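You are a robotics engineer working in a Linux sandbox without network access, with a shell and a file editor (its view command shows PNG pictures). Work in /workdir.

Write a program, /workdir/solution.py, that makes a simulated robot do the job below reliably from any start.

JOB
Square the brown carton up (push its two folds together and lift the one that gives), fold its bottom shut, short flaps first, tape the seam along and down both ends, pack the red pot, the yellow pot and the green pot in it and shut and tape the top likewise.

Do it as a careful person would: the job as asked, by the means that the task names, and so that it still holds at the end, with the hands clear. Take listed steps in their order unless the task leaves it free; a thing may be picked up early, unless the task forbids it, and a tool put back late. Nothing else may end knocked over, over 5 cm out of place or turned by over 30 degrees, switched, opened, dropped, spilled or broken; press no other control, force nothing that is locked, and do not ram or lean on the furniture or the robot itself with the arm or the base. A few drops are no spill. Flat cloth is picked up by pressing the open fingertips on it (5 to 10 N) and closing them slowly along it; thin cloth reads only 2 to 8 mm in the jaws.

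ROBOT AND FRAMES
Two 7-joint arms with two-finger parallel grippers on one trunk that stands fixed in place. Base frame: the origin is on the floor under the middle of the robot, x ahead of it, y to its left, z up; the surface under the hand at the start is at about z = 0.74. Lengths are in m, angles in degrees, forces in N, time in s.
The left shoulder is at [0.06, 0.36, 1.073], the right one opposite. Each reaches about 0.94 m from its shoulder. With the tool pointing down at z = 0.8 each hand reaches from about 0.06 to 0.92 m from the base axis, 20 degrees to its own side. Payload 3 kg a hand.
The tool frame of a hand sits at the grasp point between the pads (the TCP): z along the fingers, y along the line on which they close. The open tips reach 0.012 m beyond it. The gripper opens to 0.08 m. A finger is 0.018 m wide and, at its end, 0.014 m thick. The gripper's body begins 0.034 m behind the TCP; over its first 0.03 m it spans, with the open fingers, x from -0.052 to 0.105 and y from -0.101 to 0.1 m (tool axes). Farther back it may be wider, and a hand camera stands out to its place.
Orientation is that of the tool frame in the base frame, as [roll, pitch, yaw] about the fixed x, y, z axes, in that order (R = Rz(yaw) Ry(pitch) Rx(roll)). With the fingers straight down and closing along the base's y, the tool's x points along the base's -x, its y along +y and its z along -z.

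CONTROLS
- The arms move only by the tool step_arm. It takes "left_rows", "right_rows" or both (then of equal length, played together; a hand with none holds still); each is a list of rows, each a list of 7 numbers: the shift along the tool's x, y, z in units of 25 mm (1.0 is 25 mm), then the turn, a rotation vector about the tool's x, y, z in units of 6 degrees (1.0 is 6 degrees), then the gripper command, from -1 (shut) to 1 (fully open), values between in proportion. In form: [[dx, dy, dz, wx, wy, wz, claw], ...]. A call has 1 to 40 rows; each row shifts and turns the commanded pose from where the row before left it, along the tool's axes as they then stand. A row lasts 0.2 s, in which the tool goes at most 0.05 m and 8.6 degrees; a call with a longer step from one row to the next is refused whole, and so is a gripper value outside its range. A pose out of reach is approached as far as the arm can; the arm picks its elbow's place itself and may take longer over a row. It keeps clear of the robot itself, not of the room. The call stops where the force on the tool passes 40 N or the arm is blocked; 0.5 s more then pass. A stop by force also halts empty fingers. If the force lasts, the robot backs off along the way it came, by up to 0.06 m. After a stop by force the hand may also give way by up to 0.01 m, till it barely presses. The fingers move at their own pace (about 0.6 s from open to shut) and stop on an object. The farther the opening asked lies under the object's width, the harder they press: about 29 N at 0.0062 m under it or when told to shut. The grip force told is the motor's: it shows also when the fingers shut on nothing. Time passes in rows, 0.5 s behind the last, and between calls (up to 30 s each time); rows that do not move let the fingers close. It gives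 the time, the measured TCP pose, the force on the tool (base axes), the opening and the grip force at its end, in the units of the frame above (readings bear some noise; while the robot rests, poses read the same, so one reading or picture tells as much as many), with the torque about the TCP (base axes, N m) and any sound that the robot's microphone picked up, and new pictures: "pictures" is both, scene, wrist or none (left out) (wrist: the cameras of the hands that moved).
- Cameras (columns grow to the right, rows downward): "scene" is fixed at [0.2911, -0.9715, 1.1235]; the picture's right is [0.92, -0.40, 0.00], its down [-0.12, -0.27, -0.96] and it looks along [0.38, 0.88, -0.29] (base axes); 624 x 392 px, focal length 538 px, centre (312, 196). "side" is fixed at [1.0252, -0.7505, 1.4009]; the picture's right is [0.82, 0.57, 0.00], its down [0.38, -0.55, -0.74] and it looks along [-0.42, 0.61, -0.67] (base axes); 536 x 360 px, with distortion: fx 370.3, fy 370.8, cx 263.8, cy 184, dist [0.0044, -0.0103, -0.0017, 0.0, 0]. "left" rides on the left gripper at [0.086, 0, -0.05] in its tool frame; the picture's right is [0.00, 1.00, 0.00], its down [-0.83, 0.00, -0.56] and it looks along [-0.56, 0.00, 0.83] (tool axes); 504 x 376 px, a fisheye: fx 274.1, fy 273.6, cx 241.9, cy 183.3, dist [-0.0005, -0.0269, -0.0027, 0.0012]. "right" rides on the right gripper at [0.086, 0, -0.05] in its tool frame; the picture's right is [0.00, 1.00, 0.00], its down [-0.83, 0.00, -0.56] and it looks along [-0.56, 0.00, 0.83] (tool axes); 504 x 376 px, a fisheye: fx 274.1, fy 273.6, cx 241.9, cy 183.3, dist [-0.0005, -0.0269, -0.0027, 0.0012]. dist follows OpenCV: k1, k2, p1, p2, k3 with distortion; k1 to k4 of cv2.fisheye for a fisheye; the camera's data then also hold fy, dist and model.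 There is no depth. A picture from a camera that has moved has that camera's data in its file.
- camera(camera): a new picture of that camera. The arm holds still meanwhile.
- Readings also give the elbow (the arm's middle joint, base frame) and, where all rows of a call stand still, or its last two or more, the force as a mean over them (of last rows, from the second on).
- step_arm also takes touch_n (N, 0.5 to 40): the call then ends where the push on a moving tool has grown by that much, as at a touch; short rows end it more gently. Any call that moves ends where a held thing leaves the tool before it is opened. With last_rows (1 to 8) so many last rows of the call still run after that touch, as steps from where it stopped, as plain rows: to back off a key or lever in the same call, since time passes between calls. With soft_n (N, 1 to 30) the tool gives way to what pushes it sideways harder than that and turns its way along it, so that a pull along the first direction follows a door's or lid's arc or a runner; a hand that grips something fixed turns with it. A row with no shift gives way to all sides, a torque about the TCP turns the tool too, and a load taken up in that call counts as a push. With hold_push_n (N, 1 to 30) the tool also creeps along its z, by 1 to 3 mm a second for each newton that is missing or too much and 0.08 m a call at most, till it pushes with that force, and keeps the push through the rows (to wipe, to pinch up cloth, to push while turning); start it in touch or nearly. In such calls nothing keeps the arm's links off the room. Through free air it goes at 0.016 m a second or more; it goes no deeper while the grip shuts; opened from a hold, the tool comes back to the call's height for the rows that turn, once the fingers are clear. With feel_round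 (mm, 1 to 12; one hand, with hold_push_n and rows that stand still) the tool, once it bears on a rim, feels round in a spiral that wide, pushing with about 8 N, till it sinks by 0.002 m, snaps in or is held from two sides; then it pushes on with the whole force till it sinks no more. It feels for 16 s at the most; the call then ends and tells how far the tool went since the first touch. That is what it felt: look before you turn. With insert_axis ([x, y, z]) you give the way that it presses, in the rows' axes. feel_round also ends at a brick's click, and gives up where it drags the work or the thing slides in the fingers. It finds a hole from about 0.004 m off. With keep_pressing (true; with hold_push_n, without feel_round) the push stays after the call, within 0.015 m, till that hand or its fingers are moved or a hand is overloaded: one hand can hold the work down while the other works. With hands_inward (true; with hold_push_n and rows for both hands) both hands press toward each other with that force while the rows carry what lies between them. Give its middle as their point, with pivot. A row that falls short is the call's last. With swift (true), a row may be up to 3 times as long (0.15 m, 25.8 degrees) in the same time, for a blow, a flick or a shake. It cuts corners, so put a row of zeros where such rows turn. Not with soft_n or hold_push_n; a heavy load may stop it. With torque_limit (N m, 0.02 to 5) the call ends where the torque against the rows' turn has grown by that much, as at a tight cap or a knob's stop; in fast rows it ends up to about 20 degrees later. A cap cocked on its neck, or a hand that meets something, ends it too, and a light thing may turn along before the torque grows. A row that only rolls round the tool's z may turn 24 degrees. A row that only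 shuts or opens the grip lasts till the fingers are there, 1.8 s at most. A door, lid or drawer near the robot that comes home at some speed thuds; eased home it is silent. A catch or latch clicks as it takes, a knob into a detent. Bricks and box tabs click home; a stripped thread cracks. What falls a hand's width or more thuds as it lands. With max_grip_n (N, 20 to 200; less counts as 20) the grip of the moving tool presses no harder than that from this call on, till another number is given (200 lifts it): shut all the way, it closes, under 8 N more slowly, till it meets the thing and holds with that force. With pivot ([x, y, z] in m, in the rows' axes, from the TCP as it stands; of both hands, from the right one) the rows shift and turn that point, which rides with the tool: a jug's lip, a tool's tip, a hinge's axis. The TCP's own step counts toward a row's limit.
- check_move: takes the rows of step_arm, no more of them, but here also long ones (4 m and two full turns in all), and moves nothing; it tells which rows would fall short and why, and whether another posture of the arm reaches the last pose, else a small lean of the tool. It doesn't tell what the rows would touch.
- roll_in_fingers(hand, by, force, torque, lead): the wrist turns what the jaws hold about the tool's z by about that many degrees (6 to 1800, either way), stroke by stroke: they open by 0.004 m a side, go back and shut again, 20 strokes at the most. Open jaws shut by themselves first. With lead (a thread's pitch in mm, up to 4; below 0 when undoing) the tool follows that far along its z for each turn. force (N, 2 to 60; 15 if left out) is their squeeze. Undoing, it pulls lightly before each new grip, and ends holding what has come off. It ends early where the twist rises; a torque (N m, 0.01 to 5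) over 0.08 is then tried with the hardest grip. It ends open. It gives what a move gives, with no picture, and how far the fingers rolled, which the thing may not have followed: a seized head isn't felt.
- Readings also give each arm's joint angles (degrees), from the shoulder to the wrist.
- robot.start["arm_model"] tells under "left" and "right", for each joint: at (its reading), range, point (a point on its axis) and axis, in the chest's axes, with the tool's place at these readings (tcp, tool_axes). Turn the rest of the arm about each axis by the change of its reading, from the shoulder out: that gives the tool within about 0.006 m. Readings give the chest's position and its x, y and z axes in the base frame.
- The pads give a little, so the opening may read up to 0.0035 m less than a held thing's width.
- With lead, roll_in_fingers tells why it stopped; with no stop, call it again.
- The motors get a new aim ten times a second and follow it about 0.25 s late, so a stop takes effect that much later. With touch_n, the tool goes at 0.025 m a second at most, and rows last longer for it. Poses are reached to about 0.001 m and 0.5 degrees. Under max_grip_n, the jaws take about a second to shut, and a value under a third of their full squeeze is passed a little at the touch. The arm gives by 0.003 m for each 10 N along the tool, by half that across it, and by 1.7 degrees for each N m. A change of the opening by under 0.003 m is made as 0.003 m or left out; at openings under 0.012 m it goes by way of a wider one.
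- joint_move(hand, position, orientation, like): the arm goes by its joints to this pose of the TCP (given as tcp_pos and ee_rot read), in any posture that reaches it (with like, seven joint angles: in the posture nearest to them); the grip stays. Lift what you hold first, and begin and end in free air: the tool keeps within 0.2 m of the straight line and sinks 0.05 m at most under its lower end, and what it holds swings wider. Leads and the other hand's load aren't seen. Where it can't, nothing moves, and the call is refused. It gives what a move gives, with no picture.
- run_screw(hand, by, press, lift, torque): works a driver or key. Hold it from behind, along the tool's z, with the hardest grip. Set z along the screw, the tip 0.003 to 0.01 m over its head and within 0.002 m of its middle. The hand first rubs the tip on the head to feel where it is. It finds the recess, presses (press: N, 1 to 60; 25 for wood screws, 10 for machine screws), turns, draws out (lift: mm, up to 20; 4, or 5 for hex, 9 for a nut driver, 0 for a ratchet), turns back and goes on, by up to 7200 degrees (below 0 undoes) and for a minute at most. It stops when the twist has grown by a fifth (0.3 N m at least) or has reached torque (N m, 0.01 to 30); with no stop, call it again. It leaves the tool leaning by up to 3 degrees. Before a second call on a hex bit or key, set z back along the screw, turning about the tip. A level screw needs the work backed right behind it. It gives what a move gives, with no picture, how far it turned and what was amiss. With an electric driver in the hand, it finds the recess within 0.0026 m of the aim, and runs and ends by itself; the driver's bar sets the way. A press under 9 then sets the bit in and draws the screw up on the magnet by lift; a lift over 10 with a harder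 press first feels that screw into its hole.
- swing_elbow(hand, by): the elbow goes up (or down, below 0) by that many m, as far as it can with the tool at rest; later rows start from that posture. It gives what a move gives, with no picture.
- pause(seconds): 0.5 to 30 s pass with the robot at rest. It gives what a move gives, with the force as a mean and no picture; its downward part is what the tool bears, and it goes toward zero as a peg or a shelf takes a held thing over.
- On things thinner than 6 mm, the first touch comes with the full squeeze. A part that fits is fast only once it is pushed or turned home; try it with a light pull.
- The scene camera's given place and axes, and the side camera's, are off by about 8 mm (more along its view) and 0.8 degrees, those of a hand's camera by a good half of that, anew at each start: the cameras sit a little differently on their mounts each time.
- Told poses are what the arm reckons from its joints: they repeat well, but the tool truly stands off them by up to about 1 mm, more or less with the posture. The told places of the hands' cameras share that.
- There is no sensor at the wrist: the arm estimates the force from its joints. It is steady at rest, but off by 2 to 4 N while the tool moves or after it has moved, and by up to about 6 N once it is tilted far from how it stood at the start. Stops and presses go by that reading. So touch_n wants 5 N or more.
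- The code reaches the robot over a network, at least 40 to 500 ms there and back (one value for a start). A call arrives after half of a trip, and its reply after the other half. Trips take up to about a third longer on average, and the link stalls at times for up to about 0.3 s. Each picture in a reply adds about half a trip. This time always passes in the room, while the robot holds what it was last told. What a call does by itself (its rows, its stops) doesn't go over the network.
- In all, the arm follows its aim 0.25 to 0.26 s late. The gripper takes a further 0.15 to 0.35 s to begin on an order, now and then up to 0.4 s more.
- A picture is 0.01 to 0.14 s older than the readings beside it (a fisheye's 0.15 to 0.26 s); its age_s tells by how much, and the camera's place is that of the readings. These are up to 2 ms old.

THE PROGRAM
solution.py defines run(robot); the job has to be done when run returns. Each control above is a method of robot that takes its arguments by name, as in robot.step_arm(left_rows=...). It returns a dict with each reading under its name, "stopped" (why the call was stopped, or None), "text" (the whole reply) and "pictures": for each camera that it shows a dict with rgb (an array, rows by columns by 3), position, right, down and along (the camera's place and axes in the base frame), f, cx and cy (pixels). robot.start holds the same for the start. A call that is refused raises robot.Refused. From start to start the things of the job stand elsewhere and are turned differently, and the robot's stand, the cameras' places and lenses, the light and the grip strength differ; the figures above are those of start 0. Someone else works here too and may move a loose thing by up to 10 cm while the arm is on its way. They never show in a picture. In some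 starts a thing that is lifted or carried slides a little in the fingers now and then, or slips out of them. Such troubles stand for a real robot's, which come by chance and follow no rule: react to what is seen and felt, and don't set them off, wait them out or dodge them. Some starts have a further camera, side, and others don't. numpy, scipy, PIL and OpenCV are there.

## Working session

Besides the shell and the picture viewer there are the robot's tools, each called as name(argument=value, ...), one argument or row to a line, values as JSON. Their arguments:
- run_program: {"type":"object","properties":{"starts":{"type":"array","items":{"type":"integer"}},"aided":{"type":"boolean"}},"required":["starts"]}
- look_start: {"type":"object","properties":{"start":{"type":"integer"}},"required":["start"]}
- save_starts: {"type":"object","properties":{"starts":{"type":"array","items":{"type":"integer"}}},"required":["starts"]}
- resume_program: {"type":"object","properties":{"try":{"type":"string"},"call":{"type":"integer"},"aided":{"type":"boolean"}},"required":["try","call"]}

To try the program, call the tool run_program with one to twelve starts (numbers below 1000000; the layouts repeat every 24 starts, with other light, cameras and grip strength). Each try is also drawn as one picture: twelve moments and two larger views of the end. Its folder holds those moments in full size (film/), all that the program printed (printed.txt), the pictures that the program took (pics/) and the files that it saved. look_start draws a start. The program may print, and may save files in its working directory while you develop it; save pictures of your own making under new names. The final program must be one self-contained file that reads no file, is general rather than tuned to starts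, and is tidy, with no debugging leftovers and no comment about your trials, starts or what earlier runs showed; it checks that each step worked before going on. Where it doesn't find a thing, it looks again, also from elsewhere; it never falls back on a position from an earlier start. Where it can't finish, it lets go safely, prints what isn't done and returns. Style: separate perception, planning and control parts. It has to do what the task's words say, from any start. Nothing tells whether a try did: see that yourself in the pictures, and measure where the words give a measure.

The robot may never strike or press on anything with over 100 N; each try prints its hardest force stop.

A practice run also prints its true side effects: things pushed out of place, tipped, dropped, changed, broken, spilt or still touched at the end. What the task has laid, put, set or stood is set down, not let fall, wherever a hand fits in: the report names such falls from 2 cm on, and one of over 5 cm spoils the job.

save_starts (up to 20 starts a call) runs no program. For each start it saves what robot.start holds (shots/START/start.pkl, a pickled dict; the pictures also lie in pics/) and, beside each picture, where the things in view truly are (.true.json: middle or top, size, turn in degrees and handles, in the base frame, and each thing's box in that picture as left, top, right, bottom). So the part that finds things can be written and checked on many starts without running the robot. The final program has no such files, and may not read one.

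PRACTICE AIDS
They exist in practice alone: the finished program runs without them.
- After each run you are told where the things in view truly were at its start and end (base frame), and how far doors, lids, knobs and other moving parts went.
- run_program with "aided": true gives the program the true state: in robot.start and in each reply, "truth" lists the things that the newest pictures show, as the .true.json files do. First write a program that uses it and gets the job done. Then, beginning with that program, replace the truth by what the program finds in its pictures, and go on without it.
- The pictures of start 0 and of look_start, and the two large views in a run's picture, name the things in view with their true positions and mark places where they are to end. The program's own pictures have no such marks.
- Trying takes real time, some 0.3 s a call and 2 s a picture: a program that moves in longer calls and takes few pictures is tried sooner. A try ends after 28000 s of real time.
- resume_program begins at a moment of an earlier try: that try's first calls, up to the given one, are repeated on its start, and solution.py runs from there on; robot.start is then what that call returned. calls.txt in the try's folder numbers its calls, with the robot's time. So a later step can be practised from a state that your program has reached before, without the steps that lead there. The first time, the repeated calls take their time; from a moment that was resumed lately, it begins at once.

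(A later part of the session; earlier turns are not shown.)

```bash
cd /workdir; cat src/2_perception.py
```

```text
# ======================================================================================
# Perception
# ======================================================================================

def table_colour(smooth, usual):
    """The bluest part of a picture is the table, unless its tint is not the table's usual one."""
    blueness = np.log(smooth[..., 2] / smooth[..., 0])
    lit = smooth[..., 1] > min(50, np.percentile(smooth[..., 1], 90))
    colour = np.median(smooth[lit & (blueness > np.percentile(blueness[lit], 95) - 0.08)], axis=0)
    return colour if usual is None or np.ptp(np.log(colour / usual)) < 0.06 else usual


def colour_masks(relative):
    """A mask for each colour of the job, from a picture in units of the table's colour."""
    light = np.log(relative)
    red, blue, level = light[..., 0] - light[..., 1], light[..., 2] - light[..., 1], light[..., 1]
    return {
        "table": (np.abs(red) < 0.06) & (np.abs(blue) < 0.09) & (red - blue < 0.11) & (level > -1.2),
        "card": (red > 0.26) & (red < 0.5) & (blue < -0.34) & (blue > -0.68) & (level > -1.5),
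        "red": (red > 0.55) & (blue > -0.65) & (red > -1.8 * blue),
        "yellow": (red > 0.05) & (red < 0.47) & (blue < -0.7),
        "green": (red < -0.17) & (blue < -0.25),
        "orange": (red > 0.47) & (blue < -0.6) & (red < -1.3 * blue),
        "white": (red > 0.03) & (red < 0.18) & (blue > -0.22) & (red - blue > 0.08) & (level > 0.05),
    }


class View:
    """A fisheye picture. `mount` is its camera's shared, learnt error of place and aim."""

    def __init__(self, picture, mount, usual_table=None):
        rgb = picture["rgb"].astype(np.float32)
        smooth = cv2.GaussianBlur(rgb, (0, 0), 0.8) + 2
        self.table = table_colour(smooth, usual_table)
        self.image, self.masks = rgb / self.table, colour_masks(smooth / self.table)
        self.mount = mount
        self.told_eye = np.array(picture["position"], float)
        told = np.array([picture["right"], picture["down"], picture["along"]], float)
        self.told_axes = Rotation.from_matrix(told).as_matrix()
        self.focal = vec(picture["f"], picture.get("fy", picture["f"]))
        self.centre = vec(picture["cx"], picture["cy"])
        self.lens = np.r_[np.asarray(picture["dist"], float)[::-1], 1.0]

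    @property
    def eye(self):
        return self.told_eye + self.mount[:3] @ self.told_axes

    @property
    def axes(self):
        return Rotation.from_rotvec(self.mount[3:]).as_matrix() @ self.told_axes

    def project(self, points):
        local = (points - self.eye) @ self.axes.T
        radius = np.hypot(local[..., 0], local[..., 1]) + 1e-12
        angle = np.minimum(np.arctan2(radius, local[..., 2]), 1.6)
        bent = angle * np.polyval(self.lens, angle ** 2)
        return local[..., :2] * (bent / radius)[..., None] * self.focal + self.centre

    def rays(self, pixels):
        flat = (np.asarray(pixels, float) - self.centre) / self.focal
        bent = np.hypot(flat[..., 0], flat[..., 1]) + 1e-12
        angle = bent = np.minimum(bent, 1.3)
        for _ in range(8):
            angle = bent / np.polyval(self.lens, angle ** 2)
        sideways = flat / (np.linalg.norm(flat, axis=-1, keepdims=True) + 1e-12) * np.sin(angle)[..., None]
        return np.concatenate([sideways, np.cos(angle)[..., None]], axis=-1) @ self.axes

    def on_level(self, pixels, z):
        rays = self.rays(pixels)
        return self.eye + rays * ((z - self.eye[2]) / np.minimum(rays[..., 2], -1e-3))[..., None]

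    def sample(self, image, pixels):
        """Values between the pixels; zero outside the picture."""
        grid = np.atleast_3d(np.moveaxis(pixels, -1, 0)).astype(np.float32)
        values = cv2.remap(image.astype(np.float32), grid[0], grid[1], cv2.INTER_LINEAR)
        return values.reshape(pixels.shape[:-1] + image.shape[2:])

    def shows(self, colour, points):
        """Whether the picture has that colour where these points are."""
        return self.sample(self.masks[colour], self.project(points)) > 0.5

    def without(self, solids):
        """The view with no colours where these solids are."""
        hidden = np.zeros(self.image.shape[:2], np.uint8)
        for solid in solids:
            cv2.fillConvexPoly(hidden, cv2.convexHull(self.project(solid.corners).astype(np.int32)), 1)
        shown = cv2.dilate(hidden, np.ones((7, 7))) == 0
        view = copy.copy(self)
        view.masks = {colour: mask & shown for colour, mask in self.masks.items()}
        return view


def covered(solids, eye, rays):
    return np.min([solid.range(eye, rays) for solid in solids], axis=0) < np.inf


def outline_samples(view, solids):
    """Points on the solids' common outline: weights of their corners, pixels and normals."""
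    corners = np.vstack([solid.corners for solid in solids])
    weights, middles, ways, first = [], [], [], 0
    for solid in solids:
        for i, j in solid.outline(view.eye) + first:
            count = int(np.clip(np.linalg.norm(np.diff(view.project(corners[[i, j]]), axis=0)) / 5, 1, 40))
            share = (np.arange(count) + 0.5) / count
            block = np.zeros((count, len(corners)))
            block[:, i], block[:, j] = 1 - share, share
            weights.append(block)
            middles += [solid.corners.mean(axis=0)] * count
            ways += [unit(corners[j] - corners[i])] * count
        first += len(solid.corners)
    weights = np.vstack(weights)
    points = weights @ corners
    pixels = view.project(points)
    tangents = view.project(points + 1e-4 * np.array(ways)) - pixels
    normals = tangents[:, ::-1] * (1, -1) / (np.linalg.norm(tangents, axis=1, keepdims=True) + 1e-12)
    inward = view.project(points + 1e-3 * (np.array(middles) - points)) - pixels
    normals *= -np.sign(np.sum(normals * inward, axis=1))[:, None]
    inside = np.all((pixels > 3) & (pixels < np.array(view.image.shape[1::-1]) - 4), axis=1)
    keep = inside & ~covered(solids, view.eye, view.rays(pixels + 0.3 * normals))
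    return weights[keep], pixels[keep], normals[keep]


def find_edges(view, pixels, normals, reach):
    """For each outline point, how far along its normal the table begins, if it does."""
    offsets = np.arange(-reach - 4, reach + 5)
    line = pixels[:, None] + offsets[:, None] * normals[:, None]
    colours = view.sample(view.image, line)
    table = view.sample(view.masks["table"], line)
    slope = np.zeros(table.shape)
    slope[:, 1:-1] = np.linalg.norm(colours[:, 2:] - colours[:, :-2], axis=2)
    k = np.arange(4, len(offsets) - 4)
    fits = (table[:, k + 3] + table[:, k + 4] > 0.9) & (table[:, k - 1] + table[:, k - 2] < 0.8)
    peak = (slope[:, k] >= slope[:, k - 1]) & (slope[:, k] >= slope[:, k + 1]) & (slope[:, k] > 0.12)
    score = fits * peak * np.sqrt(slope[:, k]) / (1 + (offsets[k] / reach) ** 2)
    best, rows = k[score.argmax(axis=1)], np.arange(len(pixels))
    before, top, after = (slope[rows, best + step] for step in (-1, 0, 1))
    return offsets[best] + 0.5 * (after - before) / (2 * top - before - after + 1e-9), score.max(axis=1) > 0


def fit_outline(build, start, slack, views, reaches=(16, 8, 4, 3, 3), mounts=()):
    """Adjusts a model's values till its outline lies on the edges seen against the table.

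    `build` makes the solids from the values and `slack` says how far each may be off.
    The cameras' `mounts` are adjusted along with them. Gives the values and the share
    of the outline's edges that agree.
    """
    count = len(start)
    prior = np.concatenate([start] + [np.zeros(6) for _ in mounts])
    slack = np.concatenate([slack] + [np.repeat([0.004, 0.008], 3) for _ in mounts])
    values = np.concatenate([start, *mounts])

    def model(trial):
        for i, mount in enumerate(mounts):
            mount[:] = trial[count + 6 * i:count + 6 * i + 6]
        return build(trial[:count])

    def misses(trial, matches):
        corners = np.vstack([solid.corners for solid in model(trial)])
        return np.concatenate([np.sum((view.project(weights @ corners) - found) * normals, axis=1)
                               for view, weights, found, normals in matches])

    agreement = 0.0
    for reach in reaches:
        solids, matches = model(values), []
        for view in views:
            weights, pixels, normals = outline_samples(view, solids)
            if len(pixels):
                shift, seen = find_edges(view, pixels, normals, reach)
                matches.append((view, weights[seen], (pixels + shift[:, None] * normals)[seen], normals[seen]))
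        if sum(len(match[1]) for match in matches) < 8:
            return values[:count], 0.0
        error = misses(values, matches)
        slopes = np.column_stack([(misses(values + 0.001 * step, matches) - error) / 0.001
                                  for step in np.diag(slack)])
        change = np.zeros(len(values))
        for _ in range(8):
            trust = 1 / (1 + ((error + slopes @ change) / (0.2 * reach)) ** 2)
            change = -np.linalg.solve(slopes.T @ (slopes * trust[:, None]) + 4 * np.eye(len(values)),
                                      slopes.T @ (trust * error) + 4 * (values - prior) / slack)
        values = values + change * slack
        agreement = np.mean(np.abs(error + slopes @ change) < 1.5)
    model(values)
    return values[:count], agreement


def overlap(views, solids, colours, room):
    """How well the solids cover what has these colours, and nothing of the bare table (0 to 1)."""
    right = wrong = 0
    for view in views:
        pixels = np.stack(np.meshgrid(*(np.arange(0, n, 3) for n in view.image.shape[1::-1])), axis=-1)
        inside = covered(solids, view.eye, view.rays(pixels))
        around = cv2.dilate(inside.astype(np.uint8), np.ones((11, 11))).astype(bool) & ~inside
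        around &= room.holds(view.on_level(pixels, TABLE))
        coloured = np.any([view.masks[colour][::3, ::3] for colour in colours], axis=0)
        right += np.sum(inside & coloured)
        wrong += np.sum(inside & view.masks["table"][::3, ::3]) + np.sum(around & coloured)
    return right / (right + wrong + 15)


def search(views, marks, region, step, yaws):
    """The pose in the region at which marked points of a thing best show their colours."""
    xs, ys = (np.arange(low, high + step / 2, step) for low, high in region)
    places = np.stack(np.meshgrid(xs, ys, [0.0], indexing="ij"), axis=-1).reshape(-1, 1, 3)
    scores = np.zeros((len(yaws), len(places)))
    for view in views:
        for colour, points, weight in marks:
            votes = view.masks[colour].astype(np.float32)
            if colour != "table" and weight > 0:
                votes -= view.masks["table"]
            for i, yaw in enumerate(yaws):
                scores[i] += weight * view.sample(votes, view.project(places + points @ turn(Z, yaw).T)).mean(axis=1)
    i, j = np.unravel_index(scores.argmax(), scores.shape)
    return Thing(*places[j, 0, :2], yaws[i])


def circle(x, y, z, radius, count=8):
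    angles = np.arange(count) * 2 * np.pi / count
    return np.c_[x + radius * np.cos(angles), y + radius * np.sin(angles), np.full(count, z)]


def pose_of(thing):
    return vec(thing.x, thing.y, thing.yaw)


def find_room(views):
    """The table's near edge and its sides, and the leaflet."""
    xs, ys = np.arange(0.2, 1.0, 0.005), np.arange(-1.2, 0.9, 0.005)
    grid = np.stack(np.meshgrid(xs, ys, [TABLE], indexing="ij"), axis=-1)[:, :, 0]
    table = np.any([view.shows("table", grid) for view in views], axis=0).astype(np.uint8)
    table = cv2.morphologyEx(table, cv2.MORPH_OPEN, np.ones((7, 7))).astype(bool)
    if table.sum() < 4000:
        raise Failure("the table is not in view")
    edge = np.percentile(xs[table.argmax(axis=0)][table.any(axis=0)], 30)
    strip = table[(xs > edge + 0.03) & (xs < edge + 0.25)]
    room = Room(edge + 0.005, np.median(ys[::-1][strip[:, ::-1].argmax(axis=1)]), np.median(ys[strip.argmax(axis=1)]))

    across = np.linspace(-0.2, 0.2, 11)
    face = np.array([(0.364 * up, side, TABLE + up) for up in (0.008, 0.03, 0.1) for side in across])
    before = np.array([(-0.012, side, TABLE) for side in across])
    beside = np.array([(ahead, side, TABLE) for ahead in (0, 0.03) for side in (-0.23, 0.23)])
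    marks = [("white", face, 2), ("white", before, -1), ("table", beside, 1)]
    guess = search(views, marks, ((edge + 0.2, edge + 0.65), (room.right, room.left)), 0.015, np.arange(-24, 25, 6))
    values, _ = fit_outline(lambda v: leaflet_solids(Thing(*v)), pose_of(guess), vec(0.02, 0.03, 5), views, (8, 4, 3))
    if overlap(views, leaflet_solids(Thing(*values)), ["white"], room) > 0.5:
        room.leaflet = Thing(*values)
    return room


def find_pot(views, colour, scene):
    """The pot of that colour, if it stands on the table."""
    top = TABLE + POT_HEIGHT
    marks = [(colour, circle(0, 0, top, 0.021), 1), (colour, circle(0, 0, top, 0.04), -1),
             ("table", circle(0, 0, top, 0.04), 0.3), ("orange", circle(0, 0, top, 0.045), -1)]
    views = [view.without(lying_gun_solids(scene.gun)) for view in views] if scene.gun else views
    guess = search(views, marks, scene.room.region(0.02), 0.007, [0])
    values, agreement = fit_outline(lambda v: pot_solids(Thing(*v)), pose_of(guess)[:2], vec(0.01, 0.01), views, (10, 5, 3, 3))
    pot = Thing(*values)
    return pot if agreement > 0.6 and overlap(views, pot_solids(pot), [colour], scene.room) > 0.55 else None


def find_gun(views, room):
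    """The tape gun, if it lies on the table."""
    top = GUN_MIDDLE + 0.0255
    handle = np.array([(ahead, 0, GUN_MIDDLE + 0.012) for ahead in np.linspace(-0.05, 0.05, 5)])
    hub = vec(*ROLL, 0)
    roll = search(views, [("orange", circle(0, 0, top, 0.044), 1), ("red", circle(0, 0, top, 0.022), 1)],
                  room.region(0.03), 0.008, [0])
    middle = search(views, [("red", handle - hub, 1)], ((roll.x, roll.x), (roll.y, roll.y)), 1, np.arange(-180, 180, 2))
    start = vec(*middle.point(-hub[0], -hub[1])[:2], middle.yaw)
    values, agreement = fit_outline(lambda v: lying_gun_solids(Thing(*v)), start, vec(0.01, 0.01, 4), views, (10, 5, 3, 3))
    gun = Thing(*values)
    return gun if agreement > 0.55 and overlap(views, lying_gun_solids(gun), ["red", "orange"], room) > 0.75 else None


def find_carton(views, guesses, room, spread=0.14, turns=30, least=0.85):
    """The carton in the best fitting of the guessed shapes, at the guessed place or near it."""
    def searched(guess):
        shares = np.random.default_rng(0).uniform(0.03, 0.97, (10, 3))
        inner = np.vstack([s.corners[0] + shares @ (s.corners[[1, 3, 4]] - s.corners[0]) for s in guess.solids()])
        place = search(views, [("card", (inner - guess.point(z=0)) @ turn(Z, guess.yaw), 1)],
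                       [(c - spread, c + spread) for c in (guess.x, guess.y)],
                       0.014, guess.yaw + np.arange(-turns, turns + 1, 7.5))
        return replace(guess, x=place.x, y=place.y, yaw=place.yaw)

    best, best_worth = None, 0.0
    for start in itertools.chain(guesses, map(searched, guesses)):
        values, agreement = fit_outline(lambda v: start.changed(v).solids(), *start.freedom(), views, (20, 12, 6, 4, 3, 3))
        found = start.changed(values)
        quality = overlap(views, found.solids(), ["card", "orange"], room)
        if quality > least and agreement > least - 0.45 and quality + 0.2 * agreement > best_worth:
            best, best_worth = found, quality + 0.2 * agreement
        if best_worth > 1.12:
            break
    return best


def calibrate(views, scene, mounts):
    """Learns the cameras' mounts from all that lies on the table, and sharpens its places."""
    colours = list(scene.pots)

    def things(v):
        pots = {colour: Thing(*v[6 + 2 * i:8 + 2 * i]) for i, colour in enumerate(colours)}
        return replace(scene, carton=Tube(*v[:3]), gun=Thing(*v[3:6]), pots=pots)

    start = np.concatenate([pose_of(scene.carton), pose_of(scene.gun)]
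                           + [pose_of(scene.pots[colour])[:2] for colour in colours])
    slack = vec(*[0.02, 0.02, 5] * 2, *[0.02, 0.02] * len(colours))
    values, agreement = fit_outline(lambda v: things(v).solids(), start, slack, views, (16, 10, 6, 4, 3, 3), mounts)
    return things(values), agreement


def handle_width(view):
    """How wide the held gun's handle looks, in pixels: it changes much if the gun tilts in the fingers."""
    return np.median(view.masks["red"][60:180].sum(axis=1))


def taped(views, box, points, normal):
    """The share of these points on the box at which a view shows a band that is more orange than the card."""
    across = np.linspace(-0.008, 0.008, 9)[:, None] * box.left
    seen = np.zeros(len(points), bool)
    for view in views:
        if unit(view.eye - points.mean(axis=0)) @ normal > 0.25:
            patches = [view.sample(view.image, view.project(points[:, None] + side * box.left + across)).mean(axis=1)
                       for side in (0, -0.05, 0.05)]
            middle, *sides = (np.log((patch[:, 0] + 0.01) / (patch[:, 1] + 0.01)) for patch in patches)
            seen |= middle > np.maximum(*sides) + 0.055
    return seen.mean()


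def seam_is_taped(views, box):
    points = np.array([box.point(along, z=box.rim + CARD) for along in np.linspace(-0.095, 0.095, 12)])
    return min(box.long_flaps) > 78 and taped(views, box, points, Z) > 0.9


def end_is_taped(views, box, side):
    points = np.array([box.point(side * (LENGTH / 2 + CARD), z=box.rim - down) for down in (0.018, 0.026, 0.034)])
    return taped(views, box, points, side * box.ahead) > 0.9


def pot_in_box(views, colour, box):
    """Whether the views show that colour inside the box."""
    inside = np.array([box.point(along, left, TABLE + POT_HEIGHT) for along in np.linspace(-0.1, 0.1, 41)
                       for left in np.linspace(-0.07, 0.07, 29)])
    return any(view.shows(colour, inside).sum() > 25 for view in views)
```

```bash
cd /workdir; head -420 src/3_planning.py
```

```text
# ======================================================================================
# Planning: the arms and what they must keep clear of
# ======================================================================================

Pose = collections.namedtuple("Pose", "point axes opening")

OPEN = 0.08
PLANNING_STEP = (0.04, 12)      # paths are checked every so many metres and degrees
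DOWN = frame(-Z, -X)

# Balls (x, y, z, radius) that stand for a hand and for what it holds, in tool axes.
HAND_BALLS = [(0, y, z, 0.022) for y in (-0.08, -0.04, 0, 0.04, 0.08) for z in (-0.056, -0.09)] + [
    (0.088, 0, -0.065, 0.024), (-0.035, 0, -0.064, 0.022), (0, 0, -0.155, 0.046)]
GUN_BALLS = [(GUN_GRIP - ahead, left, 0, radius) for ahead, left, radius in ((*ROLL, 0.056), (*ROLLER, 0.028), (-0.048, 0, 0.02))]
POT_BALLS = [(0, 0, 0.014, 0.036)]


def shifted(pose, by, opening=None):
    return Pose(pose.point + by, pose.axes, pose.opening if opening is None else opening)


def tips_at(point, axes, opening):
    """The pose that puts the middle of the fingers' ends at that point."""
    return Pose(point - 0.012 * axes[:, 2], axes, opening)


def subdivide(starts, ways, step, turn_step):
    """Cuts the hands' ways into poses at most a step apart that belong together in time."""
    poses = {hand: [starts[hand]] for hand in ways}
    for goals in zip(*ways.values()):
        legs = {hand: (poses[hand][-1], goal, rotvec(poses[hand][-1].axes.T @ goal.axes))
                for hand, goal in zip(ways, goals)}
        count = max(math.ceil(max(np.linalg.norm(b.point - a.point) / step,
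                                  np.degrees(np.linalg.norm(twist)) / turn_step, 1) - 1e-6)
                    for a, b, twist in legs.values())
        for hand, (a, b, twist) in legs.items():
            poses[hand] += [Pose(a.point + (b.point - a.point) * k / count,
                                 a.axes @ Rotation.from_rotvec(twist * k / count).as_matrix(), b.opening)
                            for k in range(1, count + 1)]
    return {hand: way[1:] for hand, way in poses.items()}


def hand_balls(points, axes, opening, load=()):
    """The hand's balls (x, y, z, radius) for a row of tool poses."""
    fingers = [(0, side * (opening / 2 + out), z, radius) for side in (1, -1)
               for out, z, radius in ((0.007, 0.002, 0.009), (0.013, -0.022, 0.013))]
    local = np.array([*HAND_BALLS, *fingers, *load])
    centres = points[..., None, :] + local[:, :3] @ np.swapaxes(axes, -1, -2)
    return np.concatenate([centres, np.broadcast_to(local[:, 3:], centres.shape[:-1] + (1,))], axis=-1)


def gap_between(first, second):
    """The smallest gap between two sets of balls."""
    distance = np.linalg.norm(first[..., :, None, :3] - second[..., None, :, :3], axis=-1)
    return (distance - first[..., :, None, 3] - second[..., None, :, 3]).min(axis=(-1, -2))


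class Obstacles:
    """Blocks and cylinders, for measuring gaps to."""

    def __init__(self, solids):
        self.shapes = []
        for solid in solids:
            corners, k = solid.corners, len(solid.corners) // 2
            side, sweep = corners[1] - corners[0], corners[k] - corners[0]
            axes = frame(sweep, side)
            middle = corners.mean(axis=0)
            local = np.abs((corners - middle) @ axes)
            radius = np.hypot(local[:, 0], local[:, 1]).max() if k > 4 else 0.0
            self.shapes.append((middle, axes, local.max(axis=0) * ((0, 0, 1) if radius else 1), radius))

    def gap(self, balls):
        gap = np.full(balls.shape[:-2], 1.0)
        for middle, axes, half, radius in self.shapes:
            out = np.maximum(np.abs((balls[..., :3] - middle) @ axes) - half, 0)
            distance = np.hypot(np.maximum(np.hypot(out[..., 0], out[..., 1]) - radius, 0), out[..., 2])
            gap = np.minimum(gap, (distance - balls[..., 3]).min(axis=-1))
        return gap


def fixed_solids(room):
    """The walls with their door posts, and the leaflet."""
    solids = [Solid.block(vec(room.edge + 0.72, -2, 0), X, 4 * Y, 3 * Z)]
    for y, out in ((room.left, Y), (room.right, -Y)):
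        solids += [Solid.block(vec(room.edge - 0.06, y, 0), X, out, 3 * Z),
                   Solid.block(vec(room.edge - 0.07, y, 0) - 0.025 * out, 0.07 * X, out, 3 * Z)]
    if room.leaflet:
        ahead, left = room.leaflet.ahead, room.leaflet.left
        slope = 0.0965 * ahead + 0.265 * Z
        solids.append(Solid.block(room.leaflet.point(-0.006, -0.21), slope, 0.42 * left,
                                  0.3 * np.cross(left, unit(slope))))
    return solids


def loose_solids(scene):
    """The solids of the loose things, by name."""
    solids = {colour: pot_solids(pot) for colour, pot in scene.pots.items()}
    if scene.carton:
        solids["carton"] = scene.carton.solids()
    if scene.gun:
        solids["gun"] = lying_gun_solids(scene.gun)
    solids["table"] = [Solid.block(vec(scene.room.edge - 0.01, -2, TABLE), X, 4 * Y, -0.2 * Z)]
    return solids


def obstacles(scene, but=()):
    loose = [solid for name, solids in loose_solids(scene).items() if name not in but for solid in solids]
    return Obstacles(fixed_solids(scene.room) + loose)


class Arm:
    """An arm's kinematics, worked out for many postures at a time."""

    RADII = vec(0.07, 0.07, 0.065, 0.065, 0.06, 0.055, 0.035, 0.05, 0.05, 0.048)

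    def __init__(self, start, hand):
        model = start["arm_model"][hand]
        chest, origin = np.array(start["chest axes"], float), np.array(start["chest position"], float)
        self.zero = np.array(model["at"], float)
        self.low, self.high = np.array(model["range"], float).T
        self.pivots = np.array(model["point"]) @ chest + origin
        self.hinges = np.array([unit(axis) for axis in model["axis"]]) @ chest
        self.tcp = np.array(model["tcp"]) @ chest + origin
        self.tool = Rotation.from_matrix((np.array(model["tool_axes"]) @ chest).T).as_matrix()
        self.backward = -np.sign(self.hinges[6] @ self.tool[:, 2])     # the arms mirror each other
        self.crosses = np.array([np.cross(np.eye(3), axis) for axis in self.hinges])

    def chain(self, postures):
        """The tool's place and axes, and each joint's pivot and axis."""
        angles = np.radians(postures - self.zero)[..., None, None]
        turns = np.eye(3) + np.sin(angles) * self.crosses + (1 - np.cos(angles)) * (self.crosses @ self.crosses)
        axes, shift, pivots, hinges = np.eye(3), np.zeros(postures.shape[:-1] + (3,)), [], []
        for i in range(7):
            pivots.append(axes @ self.pivots[i] + shift)
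            axes = axes @ turns[..., i, :, :]
            hinges.append(axes @ self.hinges[i])
            shift = pivots[-1] - axes @ self.pivots[i]
        return axes @ self.tcp + shift, axes @ self.tool, np.stack(pivots, axis=-2), np.stack(hinges, axis=-2)

    def solve(self, postures, pose, rounds):
        """Moves the postures to the pose with the least joint motion, as the robot does.

        Gives them with what they miss the pose by and how freely they move there.
        """
        for k in range(rounds + 1):
            point, axes, pivots, hinges = self.chain(postures)
            miss = np.c_[pose.point - point, 0.3 * rotvec(pose.axes @ np.swapaxes(axes, 1, 2))]
            rates = np.concatenate([np.cross(hinges, point[:, None] - pivots), 0.3 * hinges], axis=2)
            square = np.swapaxes(rates, 1, 2) @ rates
            if k == rounds:
                return postures, np.linalg.norm(miss, axis=1), np.sqrt(np.abs(np.linalg.eigvalsh(square)[:, 0]))
            change = (rates @ np.linalg.solve(square + 1e-4 * np.eye(6), miss[..., None]))[..., 0]
            change *= np.minimum(1, 0.4 / (np.abs(change).max(axis=1, keepdims=True) + 1e-9))
            postures = np.clip(postures + np.degrees(change), self.low, self.high)

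    def postures(self, pose, near):
        """A spread of postures that reach the pose, with the elbow up and the shoulder forward."""
        seeds = np.random.default_rng(0).uniform((-50, -10, -70, 60, -150, 10, -190), (50, 50, 70, 150, 150, 130, 100), (150, 7))
        found, miss, _ = self.solve(np.vstack([near, seeds]), pose, 30)
        kept = []
        for posture in found[(miss < 5e-4) & (np.abs(found[:, 0]) < 115) & (np.abs(found[:, 2]) < 125)]:
            if all(np.abs(posture - other).max() > 7 for other in kept):
                kept.append(posture)
        return np.array(kept).reshape(-1, 7)

    def balls(self, postures):
        """Balls (x, y, z, radius) that stand for the links, without the hand."""
        _, _, pivots, hinges = self.chain(postures)
        shoulder, upper, elbow, wrist, flange = (pivots[..., i, :] for i in (1, 2, 3, 4, 6))
        bend, fork = hinges[..., 3, :], -hinges[..., 5, :]
        back, rear = self.backward * hinges[..., 4, :], self.backward * hinges[..., 6, :]
        centres = np.stack([(shoulder + upper) / 2, upper, elbow + 0.05 * bend, elbow - 0.05 * bend,
                            wrist + 0.3 * back, wrist + 0.21 * back, wrist + 0.11 * back + 0.075 * fork,
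                            wrist + 0.07 * fork, wrist, flange + 0.125 * rear], axis=-2)
        return np.concatenate([centres, np.broadcast_to(self.RADII[:, None], centres.shape[:-1] + (1,))], axis=-1)

    def all_balls(self, postures, load=()):
        return np.concatenate([self.balls(postures), hand_balls(*self.chain(postures)[:2], OPEN, load)], axis=-2)


class Planner:
    """Finds postures in which tool paths can be followed, and joint routes to them."""

    GAP = 0.04          # gaps, joint margins and mobilities from which on all is well
    MARGIN = 20.0
    MOBILITY = 0.06

    def __init__(self, start):
        self.arms = {hand: Arm(start, hand) for hand in HANDS}

    def hand_gap(self, path, around, load=()):
        return min(around.gap(hand_balls(pose.point, pose.axes, pose.opening, load)) for pose in path)

    def tracks(self, hand, path, now, around):
        """Each way to follow the path: its postures, and a score that is above 0 if it works."""
        arm = self.arms[hand]
        postures = arm.postures(path[0], now)
        if not len(postures):
            return np.zeros((0, len(path), 7)), np.zeros(0)
        track, score = [], np.ones(len(postures))
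        for pose in path:
            postures, miss, mobility = arm.solve(postures, pose, 3)
            margin = np.minimum(postures - arm.low, arm.high - postures).min(axis=1)
            score = np.min([score, (margin - 2) / self.MARGIN, mobility / self.MOBILITY - 0.1, 1.2 - miss / 0.001], axis=0)
            track.append(postures)
        track = np.stack(track, axis=1)
        return track, np.minimum(score, around.gap(arm.balls(track)).min(axis=1) / self.GAP)

    def postures(self, ways, now, scene, touched=(), load=(), apart_till=None):
        """The best postures to begin these ways in: (score, {hand: track of postures}).

        With `apart_till` the other arm stays where it is for only that many poses of the path.
        """
        starts = {hand: way[0] for hand, way in ways.items()}
        paths = subdivide(starts, ways, *PLANNING_STEP)
        links = obstacles(scene, but=[name for name in touched if name in POTS or name == "gun"])
        untouched = obstacles(scene, but=[*touched, "table"])
        limit = min(self.hand_gap(path, untouched, load) for path in paths.values()) / (self.GAP / 4)
        choices = {}
        for hand in HANDS:
            if hand not in ways:
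                choices[hand] = [(1.0, 0.0, now[hand][None], self.arms[hand].all_balls(now[hand][None]))]
                continue
            tracks, scores = self.tracks(hand, paths[hand], now[hand], links)
            costs = 0.001 * np.linalg.norm(tracks[:, 0] - now[hand], axis=1)
            choices[hand] = [(scores[i], costs[i], tracks[i], self.arms[hand].all_balls(tracks[i, :apart_till], load))
                             for i in np.argsort(costs - scores)[:10]]
        best, best_worth = (-np.inf, {}), -np.inf
        for left, right in itertools.product(*choices.values()):
            arms_only = len(Arm.RADII)
            between = min(gap_between(left[3][:, :arms_only], right[3]).min(), gap_between(left[3], right[3][:, :arms_only]).min())
            score = min(left[0], right[0], between / self.GAP)
            worth = score + 0.2 * (left[0] + right[0]) - left[1] - right[1]
            if worth > best_worth:
                tracks = {hand: choice[2] for hand, choice in zip(HANDS, (left, right)) if hand in ways}
                best, best_worth = (min(score, limit), tracks), worth
        return best

    def choose(self, makers, colour, now, scene, least=0.0):
        """Of these makers of a manoeuvre on a pot, the first that is easy, else the best, or None."""
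        best, around = None, obstacles(scene, but=[colour, "table"])
        for make in makers:
            ways = joined(make(scene.pots[colour]))
            if all(self.hand_gap(way, around) > 0.003 for way in ways.values()):
                score, _ = self.postures(ways, now, scene, [colour])
                if score > least:
                    best, least = make, score
                if score > 0.4:
                    break
        return best

    def taping(self, now, scene):
        """The way to tape the box with the gun tilted as far as there is room and reach."""
        def scores(taping):
            return [self.postures(ways, now, scene, ["carton"], GUN_BALLS, taping.together())[0]
                    for ways in (taping.beginning(), joined(taping.plan()))]

        upright = Taping(scene.carton, 0)
        wanted = np.minimum(np.array(scores(upright)) - 0.03, (0.4, 0.1))
        tilted = (Taping(scene.carton, tilt) for tilt in (45, 40, 35, 30, 25, 20, 10))
        return next((taping for taping in tilted if all(scores(taping) > wanted)), upright)

    def route(self, hand, now, goal, scene, load=()):
        """Postures that lead from the present one to the goal through free air, or None."""
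        arm, around = self.arms[hand], obstacles(scene)
        other = next(self.arms[h].all_balls(now[h]) for h in HANDS if h != hand)

        def gaps(postures):
            balls = arm.all_balls(postures, load)
            return np.minimum(around.gap(balls), gap_between(balls, other))

        def free(first, last):
            share = np.linspace(0, 1, 21)[:, None]
            postures = first[:, None] + (last - first)[:, None] * share
            points = arm.chain(postures)[0]
            line = points[:, :1] + (points[:, -1:] - points[:, :1]) * share
            near_line = np.linalg.norm(points - line, axis=2).max(axis=1) < 0.17
            stays_up = points[..., 2].min(axis=1) > np.minimum(points[:, 0, 2], points[:, -1, 2]) - 0.04
            return near_line & stays_up & (gaps(postures).min(axis=1) > wanted)

        start = now[hand]
        wanted = min(0.035, gaps(start) - 0.004, gaps(goal) - 0.004)
        if gap_between(arm.all_balls(goal, load), other) < 0:
            return None
        if free(start[None], goal[None])[0]:
            return [goal]
        random = np.random.default_rng(0)
        for count, spread in ((1, 12), (1, 25), (2, 15), (2, 28), (3, 15), (3, 28)):
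            stops = np.linspace(start, goal, count + 2) + np.zeros((300, 1, 1))
            stops[:, 1:-1] += random.normal(0, spread, (300, 1, 7)) + random.normal(0, spread / 3, (300, count, 7))
            stops[:, 1:-1] = np.clip(stops[:, 1:-1], arm.low + 8, arm.high - 8)
            for k in range(count + 1):
                stops = stops[free(stops[:, k], stops[:, k + 1])] if len(stops) else stops
            if len(stops):
                return list(stops[np.linalg.norm(np.diff(stops, axis=1), axis=2).sum(axis=1).argmin(), 1:])
        return None


# ======================================================================================
# Planning: places
# ======================================================================================

SEAM_YAW = -17.0        # gives each arm one end and one side of the box


def gun_side(scene):
    """The y of the gun's leftmost point."""
    return max(solid.corners[:, 1].max() for solid in lying_gun_solids(scene.gun))


def before_leaflet(room, right, left):
    """The least x of the leaflet's foot between these two y."""
    if room.leaflet is None:
        return room.edge + 0.7
    sides = np.clip([right, left], room.leaflet.y - 0.21, room.leaflet.y + 0.21) - room.leaflet.y
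    return room.leaflet.x - (math.tan(math.radians(room.leaflet.yaw)) * sides).max()


def work_place(scene):
    """Where the box is to stand: in good reach of both arms, and clear of wall, gun and leaflet."""
    room = scene.room
    y = max(min(-0.06, room.left - 0.44), gun_side(scene) + 0.31)
    x = np.clip(before_leaflet(room, y - 0.15, y) - 0.295, 0.56, 0.62)
    return Box(max(x, room.edge + 0.09), y, SEAM_YAW)


def opening_place(scene, place):
    """Where the flat carton is to lie, with room for the right hand between its fold and the gun."""
    gun = Obstacles(lying_gun_solids(scene.gun))
    for y in place.y - 0.06 + np.arange(0, 0.2, 0.01):
        x = min(0.63, before_leaflet(scene.room, y - 0.26, y + 0.22) - 0.165)
        flat = Tube(max(x, scene.room.edge + 0.09), y, -90.0)
        balls = np.vstack([hand_balls(*pose) for pose in joined(square_up(flat))["right"]])
        if gun.gap(balls) > 0.02 and y - 0.26 > gun_side(scene) + 0.03:
            break
    return flat


class WorkSpace:
    """The room that the hands and the carton will need, which the pots have to leave."""

    def __init__(self, flat, place):
        tube, shut = replace(flat, skew=75), replace(place, long_flaps=(90, 90))
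        wrist = [(0, 0, -0.215, 0.056)]
        balls = []
        for manoeuvre in (square_up(flat), stand_up(tube, place), turn_over(shut)):
            ways = joined(manoeuvre)
            for path in subdivide({hand: way[0] for hand, way in ways.items()}, ways, 0.03, 15).values():
                balls += [hand_balls(*pose, wrist) for pose in path]
        self.balls = np.vstack(balls)
        self.cartons = Obstacles(flat.solids() + replace(flat, skew=140).solids())
        self.place = place

    def allows(self, pot, margin=0.0):
        if (pot.point() - self.place.point()) @ self.place.left < 0.235 + margin:
            return False
        body = Solid.cylinder(pot.point(), POT_RADIUS + margin, POT_HEIGHT, sides=8)
        return (Obstacles([body]).gap(self.balls) > 0.008
                and self.cartons.gap(np.r_[pot.point(z=TABLE + 0.02), POT_RADIUS + margin][None]) > 0.025)


def parkings(scene, space):
    """The pots that are in the way, each with a free spot to take it to; the best pairs first."""
    def spaced(spot, others):
        return all(apart(spot.point(), other.point()) > 0.087 for other in others)

    room, pots = scene.room, scene.pots
    settled = [colour for colour, pot in pots.items() if space.allows(pot) and pot.y < room.left - 0.075
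               and all(apart(pot.point(), other.point()) > 0.075 for other in pots.values() if other is not pot)]
    if len(settled) == len(pots):
        return
    grid = [Thing(x, y) for x in np.arange(max(room.edge + 0.045, 0.47), 0.89, 0.015)
            for y in np.arange(room.left - 0.085, space.place.y + 0.12, -0.015)[::-1]]
    grid = [spot for spot in grid if space.allows(spot, margin=0.004)]
    for count, from_wall in itertools.product(range(len(settled), -1, -1), (0.17, 0.14, 0.11, 0.08)):
        for staying in itertools.combinations(settled, count):
            spots = []
            for spot in grid:
                if spot.y < room.left - from_wall and spaced(spot, spots + [pots[colour] for colour in staying]):
                    spots.append(spot)
            if len(spots) >= len(pots) - count:
                pairs = [(colour, spot) for colour in pots if colour not in staying for spot in spots[:len(pots) - count + 1]
                         if spaced(spot, [pot for name, pot in pots.items() if name != colour])
                         and apart(spot.point(), pots[colour].point()) > 0.01]
                yield from sorted(pairs, key=lambda pair: apart(pair[1].point(), pots[pair[0]].point()))
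    raise Failure("there is no free place to put the pots aside")


def spots_by_box(scene, colour):
    """Free spots at the box's left for that pot, the handiest first."""
    room, box = scene.room, scene.carton
    spots = [box.point(ahead, left) for ahead in np.arange(-0.2, 0.21, 0.05) for left in (0.25, 0.29, 0.33)]
    return [Thing(*spot[:2]) for spot in sorted(spots, key=lambda spot: apart(spot, box.point(-0.03, 0.27)))
            if spot[0] > room.edge + 0.045 and spot[1] < room.left - 0.085
            and all(apart(spot, pot.point()) > 0.087 for name, pot in scene.pots.items() if name != colour)]


# ======================================================================================
# Planning: tool paths. A manoeuvre is {phase: {hand: [poses]}}, in the order of its phases.
# ======================================================================================

def joined(manoeuvre, phases=None):
    """Each hand's poses over the phases; a hand that rests in one keeps its pose."""
    phases = [manoeuvre[name] for name in phases or manoeuvre]
    ways = {hand: [] for hand in HANDS if any(hand in phase for phase in phases)}
    for phase in phases:
        length = len(next(iter(phase.values())))
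        for hand, way in ways.items():
            way += phase.get(hand) or (way[-1:] or next(p[hand] for p in phases if hand in p)[:1]) * length
    return ways


def mirrored(pose_of, steps, left=1):
    """The same steps for both hands, each on its own side (1 or -1)."""
    return {hand: [pose_of(side, *step) for step in steps] for hand, side in zip(HANDS, (left, -left))}


def camera_pose(target, azimuth, tilt, distance, opening=OPEN):
```

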